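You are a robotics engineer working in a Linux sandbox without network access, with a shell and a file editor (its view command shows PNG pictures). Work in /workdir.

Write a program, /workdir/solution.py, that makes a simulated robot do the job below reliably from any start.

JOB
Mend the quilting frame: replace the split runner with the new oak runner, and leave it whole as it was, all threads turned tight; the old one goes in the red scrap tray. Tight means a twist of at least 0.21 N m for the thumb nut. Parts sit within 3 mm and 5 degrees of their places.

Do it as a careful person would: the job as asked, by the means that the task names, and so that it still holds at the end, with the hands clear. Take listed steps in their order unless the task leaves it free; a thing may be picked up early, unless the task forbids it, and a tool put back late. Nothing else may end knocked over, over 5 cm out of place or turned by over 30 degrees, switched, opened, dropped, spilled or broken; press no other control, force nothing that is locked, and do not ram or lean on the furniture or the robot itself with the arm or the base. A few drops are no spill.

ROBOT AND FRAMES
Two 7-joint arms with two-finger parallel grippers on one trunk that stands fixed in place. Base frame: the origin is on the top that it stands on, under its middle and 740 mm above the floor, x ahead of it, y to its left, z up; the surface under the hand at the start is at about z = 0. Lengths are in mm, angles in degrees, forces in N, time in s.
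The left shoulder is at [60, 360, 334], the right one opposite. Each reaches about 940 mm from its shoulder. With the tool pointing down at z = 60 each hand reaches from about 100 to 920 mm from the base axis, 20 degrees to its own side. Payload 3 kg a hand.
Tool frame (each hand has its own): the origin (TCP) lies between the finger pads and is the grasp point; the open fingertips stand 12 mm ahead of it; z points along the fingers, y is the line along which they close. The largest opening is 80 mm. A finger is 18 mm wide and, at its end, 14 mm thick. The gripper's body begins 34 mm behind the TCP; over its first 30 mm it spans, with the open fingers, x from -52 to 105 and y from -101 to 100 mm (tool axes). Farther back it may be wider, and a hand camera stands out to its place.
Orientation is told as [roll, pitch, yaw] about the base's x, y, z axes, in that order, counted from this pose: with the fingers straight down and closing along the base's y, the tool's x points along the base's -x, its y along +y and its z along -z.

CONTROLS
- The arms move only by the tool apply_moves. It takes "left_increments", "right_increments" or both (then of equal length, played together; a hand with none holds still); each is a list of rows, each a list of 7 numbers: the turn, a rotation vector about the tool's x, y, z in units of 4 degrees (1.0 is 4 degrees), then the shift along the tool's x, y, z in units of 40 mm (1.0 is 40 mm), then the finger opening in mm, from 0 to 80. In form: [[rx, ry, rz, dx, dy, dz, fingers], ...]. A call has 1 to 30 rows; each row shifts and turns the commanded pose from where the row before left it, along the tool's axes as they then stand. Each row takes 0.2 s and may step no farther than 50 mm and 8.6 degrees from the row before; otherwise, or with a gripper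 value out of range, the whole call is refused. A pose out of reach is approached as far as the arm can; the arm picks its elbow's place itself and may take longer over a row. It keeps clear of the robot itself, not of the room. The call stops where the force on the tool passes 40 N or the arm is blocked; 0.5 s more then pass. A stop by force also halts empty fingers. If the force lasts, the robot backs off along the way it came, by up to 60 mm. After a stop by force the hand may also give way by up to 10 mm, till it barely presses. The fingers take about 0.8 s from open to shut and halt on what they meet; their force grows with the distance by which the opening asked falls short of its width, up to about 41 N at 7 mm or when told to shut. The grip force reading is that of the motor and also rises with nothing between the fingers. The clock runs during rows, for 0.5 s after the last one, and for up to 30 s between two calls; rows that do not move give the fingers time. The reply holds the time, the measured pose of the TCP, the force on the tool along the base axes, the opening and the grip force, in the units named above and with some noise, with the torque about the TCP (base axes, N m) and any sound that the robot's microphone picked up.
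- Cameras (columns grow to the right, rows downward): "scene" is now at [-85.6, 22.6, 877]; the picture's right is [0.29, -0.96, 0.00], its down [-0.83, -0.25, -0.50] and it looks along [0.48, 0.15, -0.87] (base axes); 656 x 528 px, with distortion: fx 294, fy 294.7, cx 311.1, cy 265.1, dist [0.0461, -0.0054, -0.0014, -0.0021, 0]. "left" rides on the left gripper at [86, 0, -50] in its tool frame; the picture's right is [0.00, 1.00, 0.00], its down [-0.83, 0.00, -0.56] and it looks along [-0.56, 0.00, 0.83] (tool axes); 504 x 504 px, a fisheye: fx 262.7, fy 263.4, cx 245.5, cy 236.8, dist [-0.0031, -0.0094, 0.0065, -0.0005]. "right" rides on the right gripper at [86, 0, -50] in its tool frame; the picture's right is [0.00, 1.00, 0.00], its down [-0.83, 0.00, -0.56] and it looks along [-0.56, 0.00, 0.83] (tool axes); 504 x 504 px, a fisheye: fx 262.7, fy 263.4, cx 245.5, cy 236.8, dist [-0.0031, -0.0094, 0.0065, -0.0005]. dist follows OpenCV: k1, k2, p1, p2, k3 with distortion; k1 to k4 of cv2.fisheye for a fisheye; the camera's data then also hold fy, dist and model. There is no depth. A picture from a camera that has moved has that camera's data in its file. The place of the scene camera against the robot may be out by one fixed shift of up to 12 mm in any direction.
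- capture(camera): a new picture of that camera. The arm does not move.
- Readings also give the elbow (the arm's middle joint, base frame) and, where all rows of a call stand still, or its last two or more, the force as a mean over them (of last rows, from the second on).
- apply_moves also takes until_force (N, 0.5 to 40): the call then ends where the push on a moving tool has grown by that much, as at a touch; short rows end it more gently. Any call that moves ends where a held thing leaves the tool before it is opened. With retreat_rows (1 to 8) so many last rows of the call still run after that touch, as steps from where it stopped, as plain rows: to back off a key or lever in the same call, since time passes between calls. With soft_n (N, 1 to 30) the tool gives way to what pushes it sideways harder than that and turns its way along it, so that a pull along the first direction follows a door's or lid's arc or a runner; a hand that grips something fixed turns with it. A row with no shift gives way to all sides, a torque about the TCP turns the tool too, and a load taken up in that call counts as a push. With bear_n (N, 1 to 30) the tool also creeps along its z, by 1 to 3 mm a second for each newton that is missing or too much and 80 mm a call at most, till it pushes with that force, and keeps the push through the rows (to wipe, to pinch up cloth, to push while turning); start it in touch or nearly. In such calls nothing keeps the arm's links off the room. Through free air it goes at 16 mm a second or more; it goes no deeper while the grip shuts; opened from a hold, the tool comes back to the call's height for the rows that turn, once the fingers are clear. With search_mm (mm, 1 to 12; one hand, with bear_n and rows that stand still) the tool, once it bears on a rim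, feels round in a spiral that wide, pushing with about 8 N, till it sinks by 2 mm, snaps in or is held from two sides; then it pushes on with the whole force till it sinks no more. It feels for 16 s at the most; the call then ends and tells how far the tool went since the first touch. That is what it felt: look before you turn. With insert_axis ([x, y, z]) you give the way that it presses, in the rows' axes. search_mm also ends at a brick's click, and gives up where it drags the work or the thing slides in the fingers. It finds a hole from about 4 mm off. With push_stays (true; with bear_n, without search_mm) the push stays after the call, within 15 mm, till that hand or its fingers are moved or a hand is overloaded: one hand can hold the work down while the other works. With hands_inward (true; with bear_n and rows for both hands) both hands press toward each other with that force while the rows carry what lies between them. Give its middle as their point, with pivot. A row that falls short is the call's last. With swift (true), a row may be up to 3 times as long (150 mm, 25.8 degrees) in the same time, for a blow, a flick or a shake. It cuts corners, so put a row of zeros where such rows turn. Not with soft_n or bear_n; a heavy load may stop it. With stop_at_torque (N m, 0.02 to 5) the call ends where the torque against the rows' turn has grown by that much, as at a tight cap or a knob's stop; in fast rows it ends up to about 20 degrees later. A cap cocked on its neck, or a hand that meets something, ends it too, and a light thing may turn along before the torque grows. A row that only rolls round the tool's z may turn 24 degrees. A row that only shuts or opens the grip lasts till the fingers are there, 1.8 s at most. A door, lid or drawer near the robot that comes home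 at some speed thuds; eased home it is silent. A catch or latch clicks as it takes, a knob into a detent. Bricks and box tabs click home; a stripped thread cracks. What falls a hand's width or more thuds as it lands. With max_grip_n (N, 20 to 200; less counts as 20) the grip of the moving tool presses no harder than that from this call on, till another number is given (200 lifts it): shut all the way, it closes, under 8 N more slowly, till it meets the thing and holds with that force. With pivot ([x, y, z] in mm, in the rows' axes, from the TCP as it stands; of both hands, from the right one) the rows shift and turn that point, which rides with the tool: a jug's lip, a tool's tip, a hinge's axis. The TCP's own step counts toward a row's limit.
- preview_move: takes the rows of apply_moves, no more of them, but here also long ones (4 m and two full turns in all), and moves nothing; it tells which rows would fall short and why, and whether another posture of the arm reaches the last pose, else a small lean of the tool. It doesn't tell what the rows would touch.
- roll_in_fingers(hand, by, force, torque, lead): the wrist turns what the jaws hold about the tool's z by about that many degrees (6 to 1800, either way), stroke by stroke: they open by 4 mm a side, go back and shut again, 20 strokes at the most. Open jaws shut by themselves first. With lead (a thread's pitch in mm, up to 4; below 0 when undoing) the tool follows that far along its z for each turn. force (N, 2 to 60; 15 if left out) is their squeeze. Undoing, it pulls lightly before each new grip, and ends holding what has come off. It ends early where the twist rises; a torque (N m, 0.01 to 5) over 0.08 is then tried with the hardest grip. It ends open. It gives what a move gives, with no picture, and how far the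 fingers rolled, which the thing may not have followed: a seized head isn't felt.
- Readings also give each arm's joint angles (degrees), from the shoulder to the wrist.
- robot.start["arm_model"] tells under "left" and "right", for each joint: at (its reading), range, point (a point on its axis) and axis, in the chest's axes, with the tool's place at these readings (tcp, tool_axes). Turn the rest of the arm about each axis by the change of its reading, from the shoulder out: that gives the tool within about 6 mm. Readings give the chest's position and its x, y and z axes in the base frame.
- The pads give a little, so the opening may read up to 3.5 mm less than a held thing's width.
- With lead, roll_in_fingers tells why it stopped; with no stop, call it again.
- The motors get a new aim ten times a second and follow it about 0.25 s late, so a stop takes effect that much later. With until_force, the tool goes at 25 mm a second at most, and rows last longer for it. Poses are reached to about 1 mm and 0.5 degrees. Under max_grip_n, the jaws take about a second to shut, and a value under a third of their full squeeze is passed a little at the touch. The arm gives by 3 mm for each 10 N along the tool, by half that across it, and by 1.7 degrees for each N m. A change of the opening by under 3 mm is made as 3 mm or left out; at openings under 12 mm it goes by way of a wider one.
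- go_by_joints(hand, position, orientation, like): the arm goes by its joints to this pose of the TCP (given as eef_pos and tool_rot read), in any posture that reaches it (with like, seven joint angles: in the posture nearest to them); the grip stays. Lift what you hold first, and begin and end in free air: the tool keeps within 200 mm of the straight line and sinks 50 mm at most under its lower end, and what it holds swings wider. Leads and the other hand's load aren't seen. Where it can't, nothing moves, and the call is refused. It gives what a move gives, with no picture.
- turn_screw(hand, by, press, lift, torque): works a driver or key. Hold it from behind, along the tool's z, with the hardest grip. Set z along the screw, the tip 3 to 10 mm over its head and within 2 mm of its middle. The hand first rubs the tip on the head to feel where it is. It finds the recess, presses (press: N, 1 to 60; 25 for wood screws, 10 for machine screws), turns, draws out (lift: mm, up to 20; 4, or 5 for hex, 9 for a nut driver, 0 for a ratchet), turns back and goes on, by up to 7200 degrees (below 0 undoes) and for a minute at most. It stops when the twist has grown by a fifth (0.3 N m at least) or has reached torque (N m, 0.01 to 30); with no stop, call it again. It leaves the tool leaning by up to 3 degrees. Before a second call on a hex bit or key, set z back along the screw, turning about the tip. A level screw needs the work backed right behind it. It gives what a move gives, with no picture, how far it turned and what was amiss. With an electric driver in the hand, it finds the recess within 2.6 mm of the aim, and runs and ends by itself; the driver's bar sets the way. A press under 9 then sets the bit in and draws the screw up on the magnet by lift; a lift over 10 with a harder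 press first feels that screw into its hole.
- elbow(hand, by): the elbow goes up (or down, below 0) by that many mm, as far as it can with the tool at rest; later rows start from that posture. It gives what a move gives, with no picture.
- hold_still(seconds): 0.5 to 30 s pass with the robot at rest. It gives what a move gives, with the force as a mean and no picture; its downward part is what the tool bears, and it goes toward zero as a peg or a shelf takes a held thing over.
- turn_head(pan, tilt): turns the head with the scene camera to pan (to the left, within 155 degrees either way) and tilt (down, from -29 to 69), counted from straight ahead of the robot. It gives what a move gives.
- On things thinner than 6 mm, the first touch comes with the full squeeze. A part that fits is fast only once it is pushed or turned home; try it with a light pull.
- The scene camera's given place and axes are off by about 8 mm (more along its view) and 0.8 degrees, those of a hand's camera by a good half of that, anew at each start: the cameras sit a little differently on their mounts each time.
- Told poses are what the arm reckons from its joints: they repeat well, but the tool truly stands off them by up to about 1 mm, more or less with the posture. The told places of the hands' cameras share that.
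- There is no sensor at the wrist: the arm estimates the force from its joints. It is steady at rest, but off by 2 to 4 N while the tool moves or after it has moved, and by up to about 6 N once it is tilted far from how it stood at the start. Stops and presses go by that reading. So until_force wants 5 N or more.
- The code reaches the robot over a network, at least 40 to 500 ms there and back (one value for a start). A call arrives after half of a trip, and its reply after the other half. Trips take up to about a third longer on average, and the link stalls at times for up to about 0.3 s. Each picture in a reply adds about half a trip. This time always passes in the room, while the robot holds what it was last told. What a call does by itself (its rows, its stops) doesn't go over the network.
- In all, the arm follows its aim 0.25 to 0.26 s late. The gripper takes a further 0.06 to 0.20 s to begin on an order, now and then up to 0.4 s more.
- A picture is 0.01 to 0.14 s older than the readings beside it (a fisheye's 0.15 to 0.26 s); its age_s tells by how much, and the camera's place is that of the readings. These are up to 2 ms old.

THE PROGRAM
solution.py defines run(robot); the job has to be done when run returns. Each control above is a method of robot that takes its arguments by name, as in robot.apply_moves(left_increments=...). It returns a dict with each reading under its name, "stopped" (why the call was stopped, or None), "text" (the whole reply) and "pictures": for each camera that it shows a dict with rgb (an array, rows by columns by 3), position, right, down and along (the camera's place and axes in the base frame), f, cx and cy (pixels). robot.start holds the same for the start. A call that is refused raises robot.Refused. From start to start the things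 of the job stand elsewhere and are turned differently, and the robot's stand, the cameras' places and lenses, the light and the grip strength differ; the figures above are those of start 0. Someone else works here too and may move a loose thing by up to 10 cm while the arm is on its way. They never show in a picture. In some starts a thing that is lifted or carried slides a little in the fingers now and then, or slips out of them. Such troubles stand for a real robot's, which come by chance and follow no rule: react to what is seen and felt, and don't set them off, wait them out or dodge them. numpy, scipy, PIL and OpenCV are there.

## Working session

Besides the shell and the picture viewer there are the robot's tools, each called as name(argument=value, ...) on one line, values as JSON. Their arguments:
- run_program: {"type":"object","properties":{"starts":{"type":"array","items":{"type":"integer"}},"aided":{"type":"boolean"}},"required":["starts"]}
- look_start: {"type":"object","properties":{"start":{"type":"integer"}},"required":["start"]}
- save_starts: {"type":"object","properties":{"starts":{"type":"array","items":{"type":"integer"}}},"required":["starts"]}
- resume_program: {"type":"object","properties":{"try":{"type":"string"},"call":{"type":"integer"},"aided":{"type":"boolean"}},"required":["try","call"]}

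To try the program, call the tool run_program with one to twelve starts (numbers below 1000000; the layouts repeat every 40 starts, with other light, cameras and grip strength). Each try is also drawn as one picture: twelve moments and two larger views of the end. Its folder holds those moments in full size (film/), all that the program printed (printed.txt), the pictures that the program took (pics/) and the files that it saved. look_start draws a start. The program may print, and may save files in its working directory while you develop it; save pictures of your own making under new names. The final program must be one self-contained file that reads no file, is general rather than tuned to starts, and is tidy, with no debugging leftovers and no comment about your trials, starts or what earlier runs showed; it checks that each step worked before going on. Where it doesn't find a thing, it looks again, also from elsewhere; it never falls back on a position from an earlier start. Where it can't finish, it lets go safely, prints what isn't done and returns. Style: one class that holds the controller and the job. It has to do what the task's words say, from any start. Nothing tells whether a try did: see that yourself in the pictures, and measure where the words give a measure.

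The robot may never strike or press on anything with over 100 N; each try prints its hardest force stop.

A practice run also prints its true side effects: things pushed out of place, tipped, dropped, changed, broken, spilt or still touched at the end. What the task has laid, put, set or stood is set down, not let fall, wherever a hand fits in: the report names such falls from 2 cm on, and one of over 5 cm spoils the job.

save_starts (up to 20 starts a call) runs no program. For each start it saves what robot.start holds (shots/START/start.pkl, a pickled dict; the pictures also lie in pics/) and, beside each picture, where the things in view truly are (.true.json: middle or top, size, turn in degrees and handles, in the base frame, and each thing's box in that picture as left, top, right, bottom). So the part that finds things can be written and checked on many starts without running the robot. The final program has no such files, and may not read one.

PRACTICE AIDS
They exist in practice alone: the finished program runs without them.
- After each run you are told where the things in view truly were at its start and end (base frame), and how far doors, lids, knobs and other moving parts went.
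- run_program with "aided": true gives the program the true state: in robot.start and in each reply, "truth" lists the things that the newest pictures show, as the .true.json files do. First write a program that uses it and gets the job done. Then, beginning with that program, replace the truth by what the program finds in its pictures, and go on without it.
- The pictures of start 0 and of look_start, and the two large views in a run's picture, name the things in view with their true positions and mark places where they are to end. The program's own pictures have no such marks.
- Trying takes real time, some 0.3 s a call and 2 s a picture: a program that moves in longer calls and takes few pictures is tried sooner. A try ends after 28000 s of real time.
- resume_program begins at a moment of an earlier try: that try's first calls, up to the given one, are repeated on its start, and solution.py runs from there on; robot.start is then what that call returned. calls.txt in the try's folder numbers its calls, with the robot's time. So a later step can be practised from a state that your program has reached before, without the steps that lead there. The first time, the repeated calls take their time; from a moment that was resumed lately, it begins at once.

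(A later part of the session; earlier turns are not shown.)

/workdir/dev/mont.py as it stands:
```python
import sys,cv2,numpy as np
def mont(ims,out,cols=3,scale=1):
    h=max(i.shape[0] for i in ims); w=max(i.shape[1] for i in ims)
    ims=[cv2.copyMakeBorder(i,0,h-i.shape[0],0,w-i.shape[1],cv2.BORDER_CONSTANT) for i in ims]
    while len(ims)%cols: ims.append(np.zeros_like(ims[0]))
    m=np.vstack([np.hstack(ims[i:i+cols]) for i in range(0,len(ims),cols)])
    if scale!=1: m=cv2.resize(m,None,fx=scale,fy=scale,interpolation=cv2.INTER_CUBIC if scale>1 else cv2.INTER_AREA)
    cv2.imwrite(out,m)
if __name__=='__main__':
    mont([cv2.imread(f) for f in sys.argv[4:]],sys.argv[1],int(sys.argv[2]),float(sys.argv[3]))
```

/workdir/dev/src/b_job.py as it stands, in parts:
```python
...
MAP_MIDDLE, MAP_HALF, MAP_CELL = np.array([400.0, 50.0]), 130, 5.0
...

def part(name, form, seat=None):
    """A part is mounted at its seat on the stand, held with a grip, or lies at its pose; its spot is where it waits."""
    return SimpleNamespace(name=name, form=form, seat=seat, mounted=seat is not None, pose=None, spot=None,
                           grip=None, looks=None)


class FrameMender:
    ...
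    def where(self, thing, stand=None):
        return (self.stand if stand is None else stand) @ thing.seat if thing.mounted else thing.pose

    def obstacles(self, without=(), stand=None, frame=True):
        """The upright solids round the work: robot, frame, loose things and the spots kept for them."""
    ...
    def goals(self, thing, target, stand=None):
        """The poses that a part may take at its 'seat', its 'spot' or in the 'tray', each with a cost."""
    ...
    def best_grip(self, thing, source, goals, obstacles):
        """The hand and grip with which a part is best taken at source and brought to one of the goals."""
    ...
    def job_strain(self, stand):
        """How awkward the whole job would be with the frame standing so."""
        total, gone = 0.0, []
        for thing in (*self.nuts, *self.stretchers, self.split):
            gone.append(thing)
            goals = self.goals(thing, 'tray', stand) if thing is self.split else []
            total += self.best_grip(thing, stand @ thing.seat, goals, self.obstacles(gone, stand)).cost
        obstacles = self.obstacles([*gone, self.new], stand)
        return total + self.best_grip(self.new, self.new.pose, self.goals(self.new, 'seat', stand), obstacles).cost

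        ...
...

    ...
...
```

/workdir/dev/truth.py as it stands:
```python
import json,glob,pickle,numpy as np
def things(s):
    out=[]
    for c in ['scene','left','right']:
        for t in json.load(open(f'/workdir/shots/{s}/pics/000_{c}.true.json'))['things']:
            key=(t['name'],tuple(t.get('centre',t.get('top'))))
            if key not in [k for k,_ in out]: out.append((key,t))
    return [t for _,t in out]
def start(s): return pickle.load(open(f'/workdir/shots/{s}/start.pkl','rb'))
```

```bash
        points = np.stack([*np.meshgrid(axis + MAP_MIDDLE[0], axis + MAP_MIDDLE[1]), np.zeros(known.shape)], -1).reshape(-1, 3)
        eye = view.camera[:3, 3]
        rays = unit(points - eye)
        limbs = [(np.zeros(3), np.array([0, 0, 750.0]), 70)]
        for hand, shoulder in self.shoulder.items():
            elbow, tip = np.array(self.state[hand + '_elbow']), self.tool(hand)[:3, 3]
            limbs += [(shoulder * [1, 1, 0], shoulder, 140), (shoulder, elbow, 110), (elbow, tip + [0, 0, 200], 110),
                      (tip + [0, 0, 200], tip + [0, 0, 50], 135)]
        for first, second, radius in limbs:
            for centre in np.linspace(first, second, 8):
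                known &= (np.linalg.norm(np.cross(centre - eye, rays), axis=1) > radius).reshape(known.shape)
        things = [(form.solids, self.stand @ seat) for form, seat in self.frame_model()]
        things += [(thing.form.solids, thing.pose) for thing in self.parts if not thing.mounted and thing.pose is not None]
        covered = np.any([hidden(eye, points, matrix, solids, 14) for solids, matrix in things], 0).reshape(known.shape)
        known &= ~covered

        level = np.log(cv2.GaussianBlur(colours, (0, 0), 1.0) + 10)
        hue, light = level[..., 0] - level[..., 1], level.mean(2)
        mat = known & (hue < -0.08) & (level[..., 1] > level[..., 2])
        mat = cv2.morphologyEx(mat.astype(np.uint8), cv2.MORPH_OPEN, np.ones((7, 7))) > 0
        corners = np.vstack([carry(matrix, footprint(SimpleNamespace(half=solids[0].half))) for solids, matrix in things])
        corners = np.vstack([corners[:, :2], points[mat.ravel(), :2], [(0, 0)]])
        work = np.zeros(known.shape, np.uint8)
        cv2.fillConvexPoly(work, cv2.convexHull(((corners - MAP_MIDDLE) / MAP_CELL + MAP_HALF).astype(np.int32)), 1)

        def distance(mask):
            return MAP_CELL * cv2.distanceTransform((~mask).astype(np.uint8), cv2.DIST_L2, 5)

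        def without_specks(mask):
            return cv2.morphologyEx(mask.astype(np.uint8), cv2.MORPH_OPEN, np.ones((5, 5))) > 0

        beyond = distance(work > 0)
        wood = known & (distance(mat) > 15) & (beyond < 80)
        hue, light = hue - np.median(hue[wood]), light - np.median(light[wood])
        strange = without_specks(known & ~mat & (np.abs(hue) > 0.13))
        other = without_specks(known & ~mat & ((np.abs(hue) > 0.09) | (light < -0.35)))
        tall = strange & (distance(without_specks(strange & (light > 0.15))) < 40)
        return SimpleNamespace(bare=distance(other | ~known), clutter=distance(strange) - distance(~strange),
                               tall=distance(tall) - distance(~tall), beyond=beyond)

    # ------------------------------------------------------------ taking and laying down

    def holds(self, hand):
        """Whether the part is still between the fingers; if it isn't, it is looked for under the hand."""
        thing = self.held[hand]
        if thing is not None and abs(self.state[hand + '_grip_width'] - 2 * thing.form.half[1]) > 4.5:
            self.let_go(hand, 0)
        return self.held[hand] is not None

    def let_go(self, hand, z):
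        """Opens the fingers and notes the part as lying at height z."""
        thing, self.held[hand] = self.held[hand], None
        thing.pose = levelled(self.tool(hand) @ thing.grip, z)
        thing.grip = thing.looks = None
        self.pause(hand, OPEN - 4)

    def locate(self, view, thing):
        """Where a part is by a close view, or None."""
        if not thing.mounted:
            return thing.pose if self.see_loose(view, thing) else None
        if not self.see_frame(view):
            return None
        result = self.see_mounted(view, thing, spread=(1, 1, 0.1, 0.05, 0.05, 0.5))
        return levelled(result.pose, result.pose[2, 3])

    def approach(self, thing, choose):
        """Brings the open fingers round a part, looking again on the way; choose gives the grip for where it is."""
        choice = choose()
        for _ in range(8):
            hand = choice.hand
            self.ready(hand)
            place = self.where(thing)
            if apart(self.tool(hand), choice.tool) > 25 or abs(wrap(heading(self.tool(hand)) - heading(choice.tool))) > 15:
                self.travel(hand, choice.tool)
            self.pause(hand, OPEN)
            over = raised(choice.tool, min(TRAVEL, choice.tool[2, 3] + 60))
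            near = self.tool(hand)[2, 3] < over[2, 3] + 10
            found = self.locate(self.look(hand), thing)
            if found is None:
                self.sight(None if thing.mounted else thing)
            if found is None or apart(found, place) > 8 or (thing.form is not NUT and abs(wrap(heading(found) - heading(place))) > 4):
                self.lift(hand)
                choice = choose()
                continue
            if thing.form is NUT:
                found = pose(*found[:3, 3], heading(choice.tool))
            choice.tool = found @ np.linalg.inv(choice.grip)
            if not near:
                self.glide(hand, raised(choice.tool, over[2, 3]))
                continue
            self.settle(hand, raised(choice.tool, found[2, 3] + thing.form.height + 17))
            if self.touch_down(hand, choice.tool[2, 3], 8.0) < choice.tool[2, 3] + 2:
                choice.found = found
                return choice
            self.lift(hand)
        raise RuntimeError(f'the fingers could not be brought round {thing.name}')

    def take(self, thing, target):
        """Picks a part up, off the frame or the table, for a target. Gives the hand that holds it, or None."""
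        choice = self.approach(thing, lambda: self.best_grip(thing, self.where(thing), self.goals(thing, target),
                                                             self.obstacles([thing])))
        hand, mounted = choice.hand, thing.mounted
        if mounted and thing.form is NUT:
            self.unscrew(hand)
            thing.grip = pose(z=self.stand[2, 3] + STRETCHER_TOP + THREAD - self.tool(hand)[2, 3])
        else:
            thing.grip = np.linalg.inv(self.tool(hand)) @ choice.found
            self.pause(hand, 0)
        self.held[hand], thing.mounted = thing, False
        if not self.holds(hand):
            thing.mounted = mounted
            return None
        self.look(hand)
        if mounted:
            self.rise(hand, STUD_TOP + 6 - (self.tool(hand) @ thing.grip)[2, 3], 5.0)
        else:
            self.rise(hand, 12, 6.0)
        self.lift(hand)
        return hand if self.holds(hand) else None

    def lay_down(self, hand, target):
        """Sets the held part down on its spot or in the tray."""
        thing = self.held[hand]
        if target == 'tray' and not self.peek(hand, target, lambda view: self.see_loose(view, self.tray)):
            return False
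        goal = self.best_goal(hand, thing.grip, self.goals(thing, target), self.obstacles([thing, self.tray]))[1]
        self.travel(hand, goal @ np.linalg.inv(thing.grip))
        self.look(hand)
        if not self.holds(hand):
            return False
        tool = goal @ np.linalg.inv(thing.grip)
        self.glide(hand, pose(z=28) @ tool)
        height = self.touch_down(hand, tool[2, 3] - 6) - tool[2, 3]
        if height > 3:
            height = self.touch_down(hand, tool[2, 3] - 6, 9.0) - tool[2, 3]
        if not self.holds(hand):
            return False
        if not -4.5 < height < 3:
            self.lift(hand)
            return False
        self.let_go(hand, goal[2, 3])
        self.rise(hand, 60)
        return self.see_loose(self.look(hand), thing, 40) and apart(thing.pose, goal) < 15

    def peek(self, hand, target, see):
        """Looks past the held part at where it is to go, till that is seen where the hand expects it."""
        thing = self.held[hand]
        for attempt in range(6):
            obstacles = self.obstacles([thing, self.tray])
            goal = self.best_goal(hand, thing.grip, self.goals(thing, target), obstacles)[1]
            above = levelled(goal @ np.linalg.inv(thing.grip), TRAVEL + 20 * attempt)
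            stops = [above @ pose(y=s * (0 if thing.form is NUT else 70)) for s in SIDES]
            stops.sort(key=lambda stop: self.strain(hand, stop, obstacles) + apart(stop, self.stand) / 50)
            self.travel(hand, stops[0])
            view = self.look(hand)
            if not self.holds(hand):
                return None
            if see(view) and min(apart(goal, other) for other, _ in self.goals(thing, target)) < 15:
                return view
        return None

    def put_on(self, hand):
        """Lowers the held part over its stud or studs, and for a bar lets go and checks that it sits."""
        thing = self.held[hand]
        for attempt in range(5):
            view = self.peek(hand, 'seat', self.see_frame)
            if view is None:
                return False
            stand = self.studs(view)
            goal = self.best_goal(hand, thing.grip, self.goals(thing, 'seat', stand), self.obstacles([thing]))[1]
            above = raised(goal, stand[2, 3] + STUD_TOP + 4)
            if thing.form is not NUT:
                self.glide(hand, pose(z=20) @ above @ np.linalg.inv(thing.grip))
            self.glide(hand, above @ np.linalg.inv(thing.grip), 12.0)
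            view = self.look(hand)
            if not self.holds(hand):
                return False
            if not self.see_frame(view) or apart(self.stand, stand) > 2:
                continue
            self.settle(hand, above @ np.linalg.inv(thing.grip))
            home = (goal @ np.linalg.inv(thing.grip))[2, 3] + (THREAD if thing.form is NUT else 0)
            height = self.touch_down(hand, home - 5) - home
            if height > 2:
                height = self.touch_down(hand, home - 5, 9.0) - home
            if not self.holds(hand):
                return False
            if height < 2:
                self.held[hand], thing.mounted, thing.grip, thing.looks, thing.spot = None, True, None, None, None
                return self.screw_down(hand, thing) if thing.form is NUT else self.release_bar(hand, thing)
            self.rise(hand, STUD_TOP + 6 - (self.tool(hand) @ thing.grip)[2, 3], 5.0)
        return False

    def release_bar(self, hand, thing):
        self.pause(hand, OPEN)
        self.lift(hand)
        view = self.look(hand)
        return self.see_frame(view) and self.sits(view, thing)

    def sits(self, view, thing):
        """Whether a part is seen at its seat."""
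        result = self.see_mounted(view, thing)
        error = difference(self.stand @ thing.seat, result.pose)
        return result.score > 0.5 and np.linalg.norm(error[:3]) < 2.5 and (thing.form is NUT or np.abs(error[3:]).max() < 2)

    def transfer(self, thing, target):
        """Brings a part to its 'spot', its 'seat' or the 'tray'."""
        for _ in range(5):
            hand = next((hand for hand in HANDS if self.held[hand] is thing), None) or self.take(thing, target)
            if hand and (self.put_on(hand) if target == 'seat' else self.lay_down(hand, target)):
                return
        raise RuntimeError(f'{thing.name} could not be brought to its place')

    # ------------------------------------------------------------ threads

    def room(self, hand, way):
        """How far the hand can still turn anticlockwise (way 1) or clockwise (-1), seen from above."""
        wrist = self.state[hand + '_joint angles'][6]
        return max(0.0, WRIST[1] - wrist if way * HANDS[hand] < 0 else wrist - WRIST[0])

    def turns(self, angle, opening, lead=PITCH, pace=25.0):
        count = int(np.ceil(abs(angle) / pace - 0.02))
        return [[0, 0, lead * angle / 360 / count, 0, 0, angle / count, opening] for _ in range(count)]

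    def regrip(self, hand, way, opening):
        """The steps that let go of a nut, wind the wrist back and shut on it again."""
        back = self.turns(-way * min(300, self.room(hand, -way)), OPEN - 6, 0)
        return [[0] * 6 + [OPEN - 6]] + back + [[0] * 6 + [OPEN - 6], [0] * 6 + [opening]]

    def unscrew(self, hand):
        """Turns the nut between the fingers off its thread, with a turn to spare, and keeps hold of it."""
        risen = 0.0
        for _ in range(int(np.ceil((THREAD / PITCH + 1) * 360 / 300))):
            lead = PITCH * np.clip(THREAD - risen, 0, 1)
            self.play(hand, self.regrip(hand, 1, 0) + self.turns(300, 0, lead), swift=True)
            risen += lead * 300 / 360

    def twist(self, hand):
        return self.state[hand + '_ft_torque'][2]

    def screw_down(self, hand, nut):
        """Runs the nut in the fingers down its stud and turns it tight."""
        light = self.state[hand + '_grip_width'] - 2
        self.rise(hand, -0.7)
        turned = min(300, self.room(hand, -1))
        if turned > 5:
            self.play(hand, self.turns(-turned, 0, pace=15.0), swift=True)
        while turned < 360 * THREAD / PITCH - 400:
            self.play(hand, self.regrip(hand, -1, light) + self.turns(-300, light), swift=True)
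            turned += 300
        twists = []
        for _ in range(4):
            self.play(hand, self.regrip(hand, -1, 0), swift=True)
            while self.room(hand, -1) > 14 and max(twists, default=0) < TWIST + 0.1:
                self.play(hand, self.turns(-13, 0, pace=7.0))
                twists.append(self.twist(hand))
            if max(twists) >= TWIST + 0.1:
                break
        print('twists', turned, twists)
        self.pause(hand, OPEN)
        self.lift(hand)
        view = self.look(hand)
        return self.see_frame(view) and self.sits(view, nut)

    # ------------------------------------------------------------ the job

    def slide(self, axis, distance):
        """Slides the whole frame along one of its own axes, held by the middle of a bar."""
        bar = self.best_slide(self.stand, axis, distance).bar

        def choose():
            choice = self.best_slide(self.stand, axis, distance)
            choice.tool = self.stand @ bar.seat @ np.linalg.inv(choice.grip)
            return choice

        hand = self.approach(bar, choose).hand
        self.pause(hand, 0)
        start, way = self.tool(hand), self.stand[:3, axis]
        self.glide(hand, pose(*(distance * way)) @ start, 7.0)
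        gone = (self.tool(hand)[:3, 3] - start[:3, 3]) @ way
        self.stand = pose(*(gone * way)) @ self.stand
        self.pause(hand, OPEN)
        self.sight()
        return gone

    def mend(self):
        self.find_frame()
        self.ready(self.vantage(self.stand[:2, 3], 230, range(0, 360, 90))[0])
        self.survey()
        slid = [(axis, self.slide(axis, distance)) for axis, distance in self.plan_slides()]
        if slid:
            self.survey()
        for thing in self.stretchers + self.nuts:
            self.keep_spot(thing)
        for thing in self.nuts + self.stretchers:
            self.transfer(thing, 'spot')
            thing.spot = None
        self.transfer(self.split, 'tray')
        for thing in [self.new] + self.stretchers + self.nuts:
            self.transfer(thing, 'seat')
        if slid:
            self.survey()
        for axis, distance in reversed(slid):
            self.slide(axis, -distance)

    def work(self):
        try:
            self.mend()
            print('The frame is mended.')
        except (RuntimeError, self.robot.Refused) as trouble:
            print(f'Not finished: {trouble}.')
        for hand in HANDS:
            self.rest(hand)


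def run(robot):
    FrameMender(robot).work()
E
cat > src/c_debug.py <<'E'


# ======== debug wrapper (development only)
import pickle as _pk, traceback as _tb, time as _tm
np.set_printoptions(precision=2, suppress=True, linewidth=220)
_LOG = dict(calls=[], looks=[])
_depth = [0]
def _p(T): return 'None' if T is None else '(%.1f %.1f %.1f y%.1f)' % (*T[:3, 3], heading(T))
def _s(a):
    if isinstance(a, np.ndarray) and a.shape == (4, 4): return _p(a)
    if isinstance(a, SimpleNamespace):
        if hasattr(a, 'name'): return a.name
        if hasattr(a, 'image'): return 'view'
        if hasattr(a, 'score'): return 'fit%s s%.2f n%.0f' % (_p(a.pose), a.score, a.support)
        if hasattr(a, 'cost'): return '%s %s c%.1f' % (a.hand, _p(a.tool), a.cost)
        return 'ns'
    if isinstance(a, (float, np.floating)): return '%.2f' % a
    if isinstance(a, (list, tuple)): return '[' + ','.join(_s(x) for x in a[:4]) + ']'
    if callable(a): return 'f'
    return str(a)
def _wrap(name, extra=None, enter=False):
    old = getattr(FrameMender, name)
    def new(self, *a, **k):
        pre = '%7.1f #%-4d' % (self.state['time_s'], len(_LOG['calls'])) + ' ' * _depth[0]
        if enter: print(pre + '>' + name, *[_s(x) for x in a])
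        _depth[0] += 1
        try: r = old(self, *a, **k)
        finally: _depth[0] -= 1
        pre = '%7.1f #%-4d' % (self.state['time_s'], len(_LOG['calls'])) + ' ' * _depth[0]
        print(pre + name, *([] if enter else [_s(x) for x in a if not isinstance(x, list)]), '->', _s(r), extra(self, r, *a) if extra else '')
        return r
    setattr(FrameMender, name, new)
def _hand(self, r, h, *a): return '%s F%s w%.1f' % (_p(self.tool(h)), self.state[h + '_contact_force'], self.state[h + '_grip_width'])
for _n in 'transfer calibrate sight survey slide put_on lay_down take'.split(): _wrap(_n, enter=True)
for _n in 'recognise see_mounted sits plan_slides release_bar screw_down see_loose redness'.split(): _wrap(_n)
_wrap('see_frame', lambda s, r, *a: _p(s.stand))
_wrap('studs', lambda s, r, *a: difference(s.stand, r))
_wrap('keep_spot', lambda s, r, t: _p(t.spot))
_wrap('follow', lambda s, r, v, t: '%s looks %s' % (difference(pose(yaw=round(heading(t.grip) / 180) * 180), t.grip), difference(pose(yaw=round(heading(t.looks) / 180) * 180), t.looks)))
_wrap('settle', lambda s, r, h, t: difference(s.tool(h), t))
_wrap('touch_down', _hand); _wrap('unscrew', _hand); _wrap('let_go', _hand)
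_wrap('ready', lambda s, r, h: s.correction[h]) if 0 else None
_oc = FrameMender.call
def _call(self, name, **k):
    try: r = _oc(self, name, **k)
    except Exception as e:
        print('REFUSED', name, {a: b for a, b in k.items() if 'incr' not in a}, e); raise
    d = dict(r)
    if d.get('pictures'): d['pictures'] = {c: {**p, 'rgb': cv2.imencode('.png', p['rgb'])[1]} for c, p in d['pictures'].items()}
    snap = dict(stand=self.stand, corr=dict(self.correction), mount=dict(self.mount), maps=None,
                parts=[{a: b for a, b in vars(t).items() if a != 'form'} for t in self.parts]) if name == 'capture' else None
    _LOG['calls'].append((name, k, d, snap))
    snd = [l for l in r.get('text', '').split('\n') if 'sound' in l.lower() or 'heard' in l.lower()]
    if (r.get('stopped') and 'until_force' not in k) or snd: print('%7.1f #%-4d  !!' % (self.state['time_s'], len(_LOG['calls'])), name, r.get('stopped'), snd)
    return r
FrameMender.call = _call
def run(robot):
    _LOG['start'] = dict(robot.start); m = FrameMender(robot)
    try: m.work()
    except Exception: print(_tb.format_exc())
    _LOG['maps'] = None if m.maps is None else vars(m.maps)
    _pk.dump(_LOG, open('log.pkl', 'wb'))
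    print('\n' * 3, 'END', m.state['time_s'], 'calls', len(_LOG['calls']), 'corr', m.correction)
E
cat > build.sh <<'E'
#!/bin/bash
cd /workdir/dev
if [ "$1" = final ]; then cat src/a_vision.py src/b_job.py > ../solution.py; else cat src/a_vision.py src/b_job.py src/c_debug.py > ../solution.py; fi
python3 -m py_compile ../solution.py && rm -rf ../__pycache__ && wc -l ../solution.py
E
chmod +x build.sh; ./build.sh
cat > t_plan.py <<'E'
import sys,time
exec(open('src/a_vision.py').read()+open('src/b_job.py').read())
from truth import things,start
from mont import mont
ims=[]
class R:
    Refused=KeyError
for s in map(int,sys.argv[1:]):
    T=things(s); f=lambda n:[t for t in T if t['name']==n]
    st=f('frame stand')[0]
    r=R(); r.start=start(s); m=FrameMender(r)
    m.stand=pose(*st['centre'][:2],0,st['yaw'])
    m.scene_view=lambda:view_of(r.start['pictures']['scene'],m.correction['scene'])
    def sight(t):
        c=np.array(st['centre'][:2]); nr=max(f('oak runner'),key=lambda t:np.hypot(*(np.array(t['centre'][:2])-c))); print('   SIGHT',t.name); t.pose=pose(*nr['centre'][:2],0,nr['yaw'])
    m.sight=sight
    t0=time.time(); m.calibrated.add(m.vantage(m.stand[:2,3],230,range(0,360,90))[0])
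    for h in HANDS: m.resting[h]=True
    m.survey(); t1=time.time()
    j0=m.job_strain(m.stand); sl=m.plan_slides(); s0=m.stand; cs=[]
    for a,d in sl: b=m.best_slide(m.stand,a,d); cs.append((b.hand,round(b.cost,1))); m.stand=m.stand@nudge(d*np.eye(6)[a])
    t2=time.time(); j1=m.job_strain(m.stand)
    try:
        for t in m.stretchers+m.nuts: m.keep_spot(t)
    except RuntimeError as e: print(e)
    g=m.best_grip(m.new,m.new.pose,m.goals(m.new,'seat'),m.obstacles(m.nuts+m.stretchers+[m.split,m.new]))
    print(s,m.calibrated,round(j0,1),sl,cs,round(j1,1),'new',g.hand,g.grip[0,3],round(g.cost,1),f'{t1-t0:.1f} {t2-t1:.1f} {time.time()-t2:.1f}s',flush=True)
    im=plan_view(m.scene_view(),MAP_MIDDLE,MAP_HALF,MAP_CELL,0)[0][...,::-1].copy()
    im[m.maps.bare>0]=im[m.maps.bare>0]*.7+[0,70,0]; im[m.maps.clutter<=0]=im[m.maps.clutter<=0]*.6+[100,0,0]; im[m.maps.tall<=0]=im[m.maps.tall<=0]*.4+[0,0,150]
    im=cv2.resize(im.clip(0,255).astype(np.uint8),None,fx=2,fy=2)
    def box(T,h,col): cv2.polylines(im,[(((carry(T,np.array([(1,1,0),(1,-1,0),(-1,-1,0),(-1,1,0)])*h)[:,:2]-MAP_MIDDLE)/MAP_CELL+MAP_HALF)*2).astype(np.int32)],True,col,1)
    box(m.stand,[150,112,0],(255,255,0))
    for t in m.parts:
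        if t.spot is not None: box(t.spot,t.form.half,(0,255,255))
        if not t.mounted: box(t.pose,t.form.half,(255,0,255))
    im=np.ascontiguousarray(im[60:-60,30:-110].transpose(1,0,2)[::-1,::-1]); cv2.putText(im,str(s),(5,20),0,.7,(255,255,255),2); ims.append(im)
mont(ims,sys.argv[1]+'_plan.png',5)
E
(python3 t_plan.py $(seq 0 19) > p0.txt 2>&1 &  python3 t_plan.py $(seq 20 39) > p1.txt 2>&1; wait); cat p0.txt p1.txt
```

```text
1324 ../solution.py
<string>:972: RuntimeWarning: overflow encountered in multiply
there is no room to lay thumb nut 2 down
0 {'left'} 111.9 [(1, 30)] [('left', np.float64(0.0))] 69.0 new left 0.0 0.4 3.0 21.3 1.1s
there is no room to lay stretcher 2 down
1 {'right'} 70.9 [] [] 70.9 new left 0.0 1.4 2.3 13.8 1.2s
there is no room to lay stretcher 1 down
2 {'right'} 73.0 [] [] 73.0 new right -60.0 4.3 2.4 12.3 0.5s
there is no room to lay stretcher 2 down
3 {'right'} 85.5 [(0, 30)] [('right', np.float64(0.0))] 68.2 new right 0.0 0.3 2.2 10.4 1.5s
there is no room to lay thumb nut 4 down
4 {'right'} 333.8 [(0, 30), (1, -60)] [('right', np.float64(0.0)), ('right', np.float64(0.0))] 70.2 new left 0.0 1.3 2.0 13.2 3.3s
5 {'right'} 496.4 [(0, 150), (1, 60)] [('right', np.float64(0.0)), ('right', np.float64(0.0))] 70.8 new right 0.0 0.2 2.8 19.9 3.1s
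there is no room to lay thumb nut 2 down
6 {'right'} 194.2 [(0, 30)] [('right', np.float64(0.0))] 70.9 new left 0.0 1.4 2.1 12.1 2.2s
there is no room to lay stretcher 1 down
7 {'right'} 70.1 [] [] 70.1 new left 0.0 1.3 2.3 17.3 0.4s
there is no room to lay stretcher 2 down
8 {'right'} 115.9 [(1, -60)] [('right', np.float64(0.0))] 81.2 new right 20.0 5.4 2.0 7.6 3.5s
there is no room to lay stretcher 2 down
9 {'right'} 106.8 [(1, 60)] [('right', np.float64(0.0))] 68.0 new right 0.0 0.3 2.0 12.2 1.8s
there is no room to lay stretcher 2 down
10 {'left'} 68.0 [] [] 68.0 new left 0.0 0.3 2.0 22.3 0.2s
there is no room to lay stretcher 1 down
11 {'left'} 190.2 [(1, 60)] [('left', np.float64(0.0))] 68.2 new left 0.0 0.4 2.0 12.8 0.9s
there is no room to lay stretcher 1 down
12 {'right'} 138.2 [(0, 60)] [('right', np.float64(0.0))] 70.0 new right 0.0 0.3 1.9 11.9 0.9s
there is no room to lay stretcher 1 down
13 {'right'} 97.3 [(1, 60)] [('right', np.float64(0.0))] 69.0 new right 0.0 0.3 2.2 12.5 0.2s
there is no room to lay stretcher 2 down
14 {'right'} 69.0 [] [] 69.0 new right 0.0 0.3 2.0 12.6 0.7s
there is no room to lay stretcher 1 down
15 {'right'} 121.7 [(1, 60)] [('right', np.float64(0.0))] 74.0 new right 0.0 0.3 1.9 9.4 0.9s
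there is no room to lay stretcher 2 down
16 {'right'} 154.2 [(1, 60), (0, 30)] [('right', np.float64(0.0)), ('right', np.float64(0.0))] 91.9 new right -40.0 3.0 1.9 6.7 4.0s
there is no room to lay thumb nut 2 down
17 {'right'} 70.1 [] [] 70.1 new left 0.0 1.2 2.1 14.7 2.1s
there is no room to lay thumb nut 2 down
18 {'left'} 211.5 [(0, 90)] [('left', np.float64(0.0))] 69.1 new left 0.0 0.3 2.2 23.5 0.5s
there is no room to lay stretcher 2 down
19 {'right'} 91.8 [(1, -30)] [('right', np.float64(0.0))] 69.2 new right 0.0 0.3 2.3 10.1 1.5s
<string>:972: RuntimeWarning: overflow encountered in multiply
there is no room to lay thumb nut 2 down
20 {'left'} 303.0 [(0, 120)] [('left', np.float64(0.0))] 69.1 new left 0.0 0.3 2.9 20.5 0.6s
there is no room to lay thumb nut 2 down
21 {'right'} 168.4 [(1, -60)] [('right', np.float64(0.0))] 70.0 new left 0.0 1.3 2.2 11.3 3.7s
there is no room to lay stretcher 1 down
22 {'right'} 69.0 [] [] 69.0 new right 0.0 0.3 3.0 12.9 1.0s
there is no room to lay stretcher 1 down
23 {'right'} 205.9 [(0, 90)] [('right', np.float64(0.0))] 70.0 new right 0.0 0.3 2.2 11.7 0.3s
there is no room to lay stretcher 1 down
24 {'right'} 68.1 [] [] 68.1 new right 0.0 0.4 2.2 10.5 0.1s
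there is no room to lay thumb nut 3 down
25 {'right'} 208.9 [(1, -60)] [('right', np.float64(0.0))] 70.2 new left 0.0 1.3 1.9 12.5 2.9s
there is no room to lay stretcher 2 down
26 {'right'} 69.9 [] [] 69.9 new right 0.0 0.3 2.1 14.0 0.8s
   SIGHT new runner
there is no room to lay thumb nut 1 down
27 {'right'} 438.4 [(0, 30), (1, -90)] [('right', np.float64(0.0)), ('right', np.float64(0.0))] 82.2 new left -60.0 13.2 2.1 7.6 2.1s
there is no room to lay thumb nut 2 down
28 {'right'} 71.1 [] [] 71.1 new right 0.0 0.3 2.1 11.4 2.9s
there is no room to lay stretcher 1 down
29 {'right'} 76.9 [(0, -60)] [('right', np.float64(0.0))] 68.0 new right 0.0 0.3 2.0 11.6 0.1s
there is no room to lay stretcher 1 down
30 {'right'} 69.1 [] [] 69.1 new right 0.0 0.3 2.0 10.2 0.1s
there is no room to lay thumb nut 1 down
31 {'right'} 141.0 [(0, 30)] [('right', np.float64(0.0))] 71.0 new right 0.0 0.3 2.6 12.4 1.6s
there is no room to lay stretcher 1 down
32 {'right'} 72.1 [] [] 72.1 new right -60.0 4.3 2.6 9.0 0.1s
there is no room to lay stretcher 2 down
33 {'right'} 70.9 [] [] 70.9 new left 0.0 1.4 2.6 12.9 1.6s
there is no room to lay stretcher 1 down
34 {'right'} 68.2 [] [] 68.2 new right 0.0 0.4 2.0 9.0 0.4s
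there is no room to lay stretcher 1 down
35 {'right'} 68.1 [] [] 68.1 new right 0.0 0.4 1.9 15.4 0.1s
there is no room to lay stretcher 1 down
36 {'right'} 68.1 [] [] 68.1 new right 0.0 0.3 2.2 11.1 0.1s
there is no room to lay stretcher 2 down
37 {'right'} 70.9 [] [] 70.9 new right 0.0 0.2 2.6 20.0 0.5s
there is no room to lay stretcher 1 down
38 {'right'} 219.1 [(0, 90)] [('right', np.float64(0.0))] 70.0 new right 0.0 0.3 2.0 11.7 0.6s
there is no room to lay stretcher 1 down
39 {'right'} 274.5 [(0, 120)] [('right', np.float64(0.0))] 70.3 new right -20.0 1.6 1.9 12.6 0.7s
```

```bash
cd /workdir/dev; wc -l src/*
```

```text
  361 src/a_vision.py
  900 src/b_job.py
   63 src/c_debug.py
 1324 total
```

View /workdir/dev/0_plan.png

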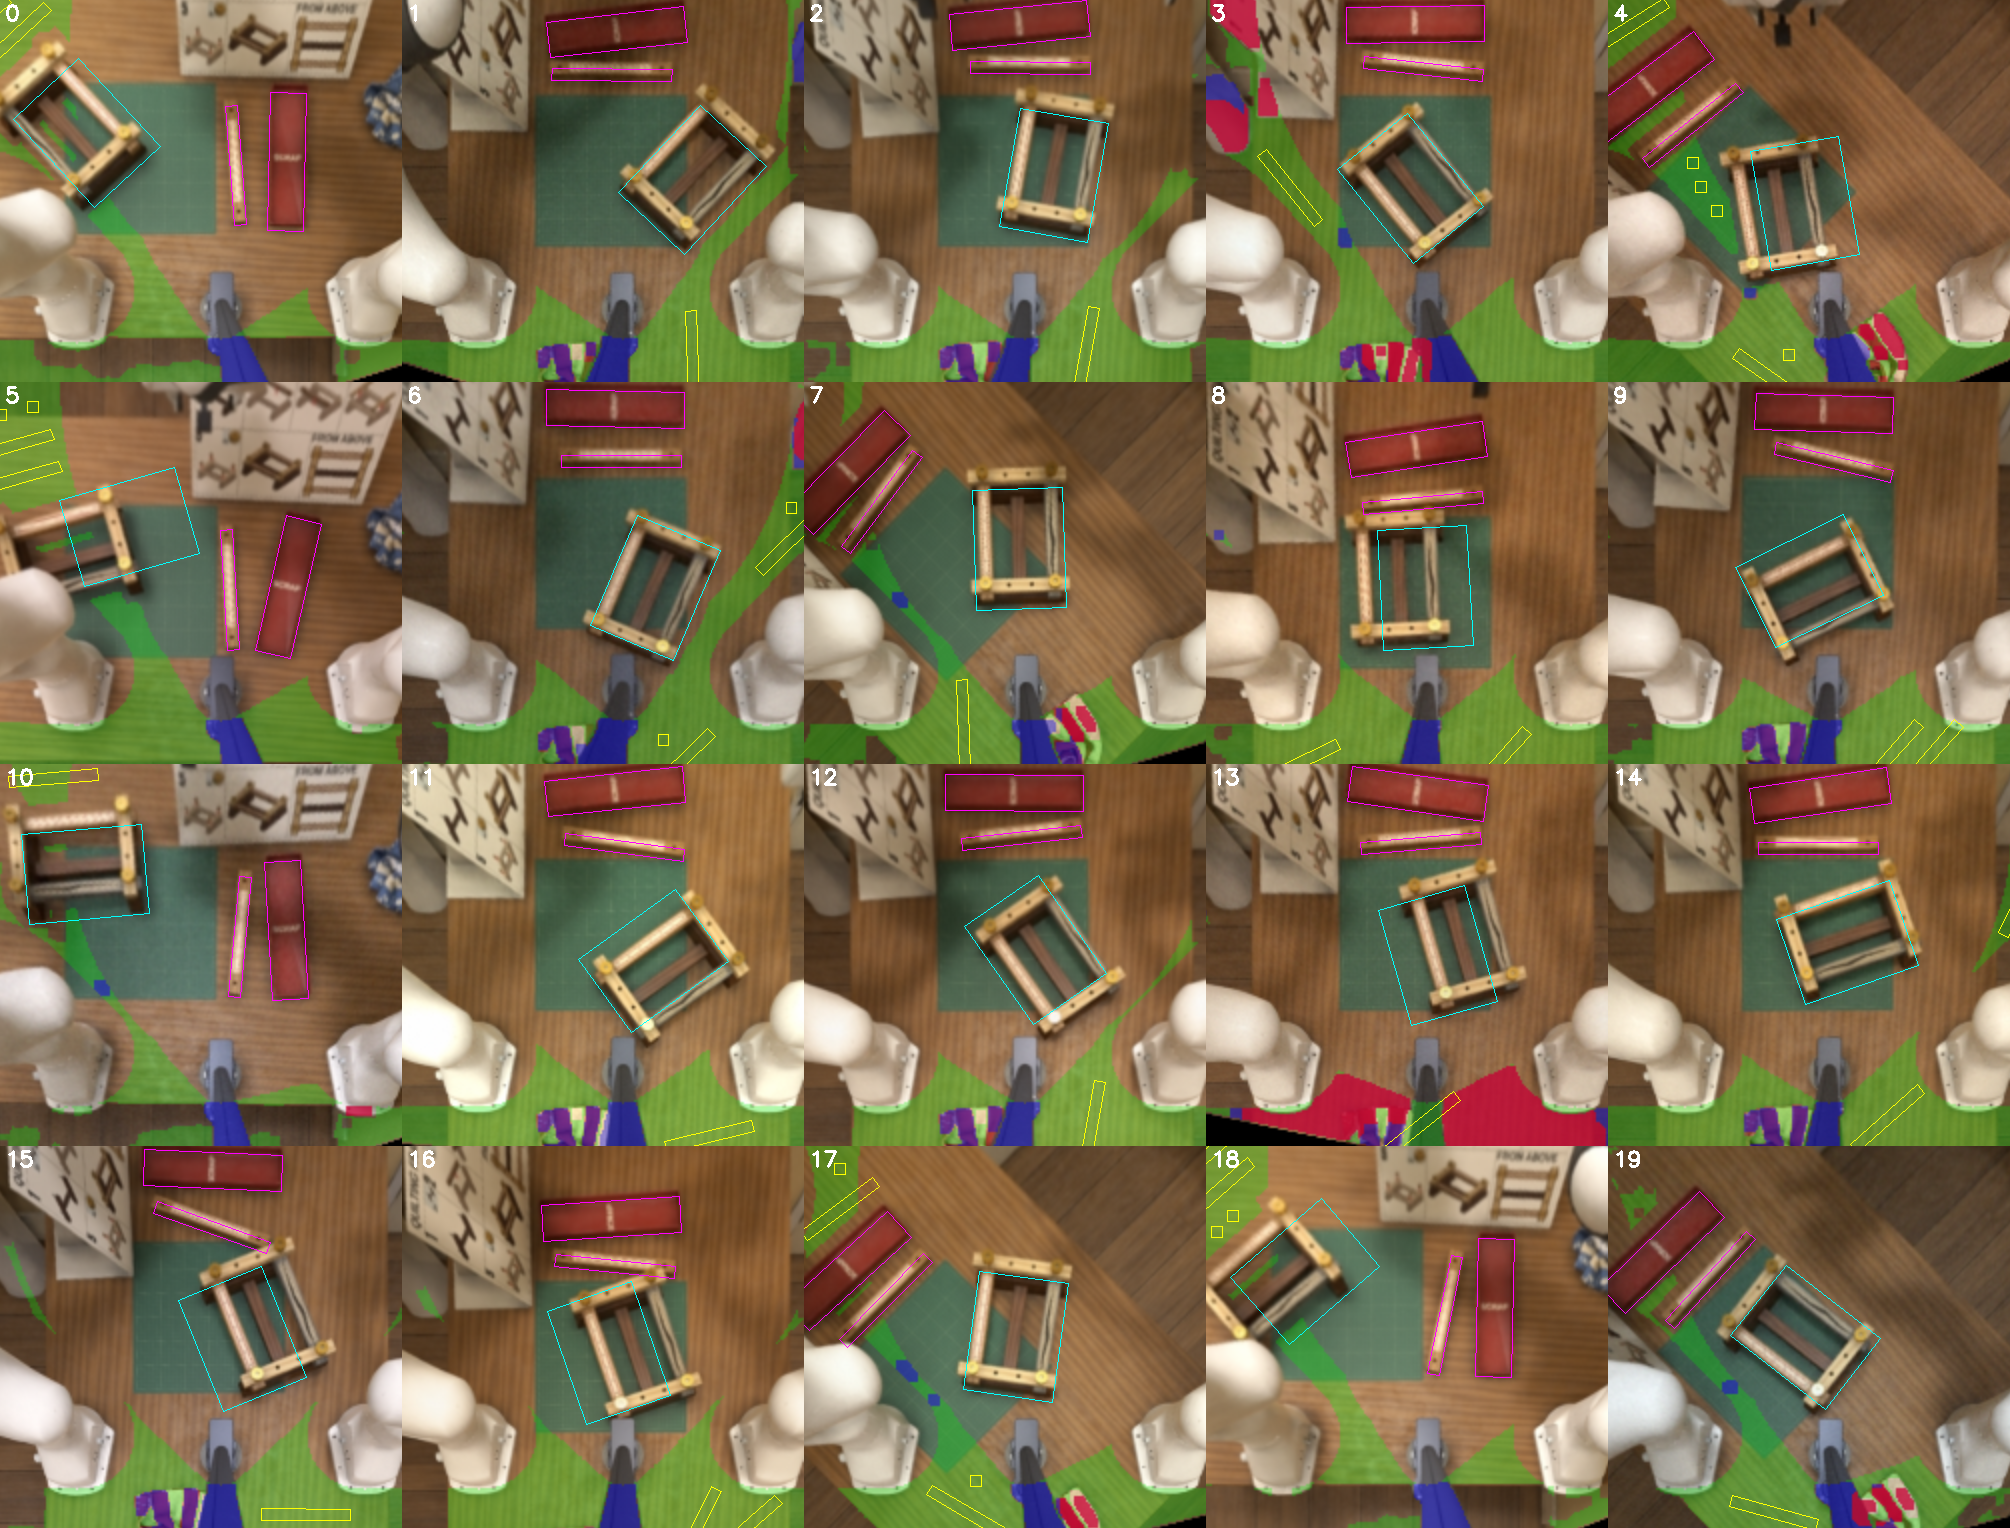

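```bash
cd /workdir/dev; python3 - <<'E'
s=open('src/b_job.py').read()
s=s.replace("limbs = [(np.zeros(3), np.array([0, 0, 750.0]), 70)]","limbs = [(np.zeros(3), np.array([0, 0, 150.0]), 70)]")
s=s.replace("""        mat = known & (hue < -0.08) & (level[..., 1] > level[..., 2])
        mat = cv2.morphologyEx(mat.astype(np.uint8), cv2.MORPH_OPEN, np.ones((7, 7))) > 0
""","""        near = np.linalg.norm(points[:, :2] - self.stand[:2, 3], axis=1).reshape(known.shape) < 350
        wood = known & near & (hue > np.median(hue[known & near & (hue > 0.2)]) - 0.1)
        hue, light = hue - np.median(hue[wood]), light - np.median(light[wood])
        mat = without_specks((hue < -0.45) & (light < 0.1) & (level[..., 1] > level[..., 2]))
""")
s=s.replace("points[mat.ravel(), :2], [(0, 0)]])","points[(mat & known).ravel(), :2], [(0, 0)]])")
a=s.index("        def distance(mask):"); b=s.index("        strange = without_specks")
s=s[:a]+"        known_wood = known & (distance_from(mat) > 10)\n"+s[b:]
s=s.replace("known & ~mat & (np.abs(hue) > 0.13)","known_wood & (np.abs(hue) > 0.13)").replace("known & ~mat & ((np.abs(hue) > 0.09)","known_wood & ((np.abs(hue) > 0.09)")
s=s.replace("beyond=beyond)","beyond=distance_from(work > 0))")
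import re
a=s.index("        tall = strange &"); b=s.index("    # ------------------------------------------------------------ taking")
s=s[:a]+re.sub(r"distance\(","distance_from(",s[a:b])+s[b:]
s=s.replace("def part(name,","""def distance_from(mask):
    return MAP_CELL * cv2.distanceTransform((~mask).astype(np.uint8), cv2.DIST_L2, 5).clip(0, 999)


def without_specks(mask):
    return cv2.morphologyEx(mask.astype(np.uint8), cv2.MORPH_OPEN, np.ones((5, 5))) > 0


def part(name,""")
s=s.replace("""            total += self.best_grip(thing, stand @ thing.seat, goals, self.obstacles(gone, stand)).cost""","""            total += self.best_grip(thing, stand @ thing.seat, goals, self.obstacles([*gone, self.tray], stand)).cost""")
s=s.replace("""        choice = self.approach(thing, lambda: self.best_grip(thing, self.where(thing), self.goals(thing, target),
                                                             self.obstacles([thing])))""","""        ignored = [thing, self.tray] if target == 'tray' else [thing]
        choice = self.approach(thing, lambda: self.best_grip(thing, self.where(thing), self.goals(thing, target),
                                                             self.obstacles(ignored)))""")
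open('src/b_job.py','w').write(s)
s=open('t_plan.py').read()
s=s.replace("[60:-60,30:-110]","[70:-30,60:-80]").replace("cs.append((b.hand,round(b.cost,1)))","cs.append((b.hand,int(b.cost)))").replace("'_plan.png',5)","'_plan.png',5,.95)")
open('t_plan.py','w').write(s)
E
(python3 t_plan.py $(seq 0 19) > p0.txt 2>&1 &  python3 t_plan.py $(seq 20 39) > p1.txt 2>&1; wait); cat p0.txt p1.txt
```

```text
0 {'left'} 45.9 [(1, 30)] [('left', 0)] 3.0 new left 0.0 0.4 3.2 1.0 3.3s
1 {'right'} 4.9 [] [] 4.9 new left 0.0 1.4 3.4 0.2 1.4s
2 {'right'} 7.0 [] [] 7.0 new right -60.0 4.3 3.6 0.2 3.8s
3 {'right'} 19.5 [(0, 30)] [('right', 0)] 2.2 new right 0.0 0.3 2.3 0.3 4.5s
4 {'right'} 267.8 [(0, 30), (1, -60)] [('right', 0), ('right', 0)] 4.2 new left 0.0 1.3 2.4 2.8 6.4s
5 {'right'} 430.4 [(1, 150)] [('left', 27)] 9.1 new left 0.0 1.4 2.7 12.5 3.6s
6 {'right'} 128.2 [(0, 30)] [('right', 0)] 4.9 new left 0.0 1.4 2.5 0.5 2.5s
7 {'right'} 4.1 [] [] 4.1 new left 0.0 1.3 2.2 0.2 4.2s
8 {'right'} 133.9 [(1, -60)] [('right', 0)] 15.2 new right 20.0 5.4 3.2 6.7 5.2s
9 {'right'} 40.8 [(1, 30)] [('right', 0)] 2.9 new right 0.0 0.3 1.9 0.3 3.1s
10 {'left'} 2.0 [] [] 2.0 new left 0.0 0.3 2.0 0.3 3.2s
11 {'left'} 124.2 [(1, 60)] [('left', 0)] 2.2 new left 0.0 0.4 2.8 1.2 5.7s
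12 {'right'} 72.2 [(0, 60)] [('right', 0)] 4.0 new right 0.0 0.3 3.0 0.6 3.4s
13 {'right'} 31.3 [(1, 30)] [('right', 0)] 4.0 new right 0.0 0.3 2.6 0.3 3.5s
14 {'right'} 3.0 [] [] 3.0 new right 0.0 0.3 2.0 0.1 2.9s
15 {'right'} 55.7 [(1, 60)] [('right', 0)] 8.0 new right 0.0 0.3 2.2 1.4 4.2s
16 {'right'} 88.2 [] [] 88.2 new right 0.0 0.3 2.2 8.2 4.5s
17 {'right'} 4.1 [] [] 4.1 new left 0.0 1.2 2.0 0.1 4.1s
18 {'left'} 145.5 [(0, 60)] [('left', 0)] 9.0 new left 0.0 0.3 2.4 2.4 3.5s
19 {'right'} 25.8 [(0, 30)] [('right', 0)] 3.3 new right 0.0 0.3 2.4 0.3 5.0s
20 {'left'} 237.0 [(0, 120)] [('left', 0)] 3.1 new left 0.0 0.3 3.5 1.7 4.5s
21 {'right'} 102.4 [(1, -60)] [('right', 0)] 4.0 new left 0.0 1.3 3.4 0.7 4.4s
22 {'right'} 3.0 [] [] 3.0 new right 0.0 0.3 2.5 0.1 3.8s
23 {'right'} 139.9 [(0, 90)] [('right', 0)] 4.0 new right 0.0 0.3 2.7 0.8 2.8s
24 {'right'} 32.1 [(1, -30)] [('right', 0)] 3.1 new right 0.0 0.4 2.8 0.3 4.7s
25 {'right'} 142.9 [(1, -60)] [('right', 0)] 4.2 new left 0.0 1.3 2.1 0.9 4.9s
26 {'right'} 3.9 [] [] 3.9 new right 0.0 0.3 2.2 0.1 3.3s
   SIGHT new runner
27 {'right'} 372.4 [(0, 30), (1, -90)] [('right', 0), ('right', 0)] 16.2 new left -60.0 13.2 2.5 9.7 5.2s
28 {'right'} 5.1 [] [] 5.1 new right 0.0 0.3 2.0 0.1 3.1s
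29 {'right'} 10.9 [(1, 30)] [('right', 0)] 4.6 new right 40.0 3.0 2.8 0.4 4.9s
30 {'right'} 3.1 [] [] 3.1 new right 0.0 0.3 3.3 0.2 3.5s
31 {'right'} 75.0 [(0, 30)] [('right', 0)] 5.0 new right 0.0 0.3 2.2 0.5 2.0s
32 {'right'} 46.1 [(0, -60)] [('right', 1)] 4.0 new right 0.0 0.3 2.6 0.4 4.3s
33 {'right'} 4.9 [] [] 4.9 new left 0.0 1.4 2.2 0.1 2.0s
34 {'right'} 54.2 [(0, -30)] [('right', 0)] 3.5 new right 20.0 1.7 2.2 0.2 6.2s
35 {'right'} 52.1 [(1, -60)] [('right', 0)] 2.1 new right 0.0 0.4 2.3 0.4 4.0s
36 {'right'} 2.1 [] [] 2.1 new right 0.0 0.3 2.0 0.1 3.4s
37 {'right'} 4.9 [] [] 4.9 new right 0.0 0.2 2.4 0.1 2.7s
38 {'right'} 153.1 [(0, 90)] [('right', 0)] 4.0 new right 0.0 0.3 3.3 0.9 4.4s
39 {'right'} 208.5 [(0, 120)] [('right', 0)] 4.3 new right -20.0 1.6 2.4 0.9 2.5s
```

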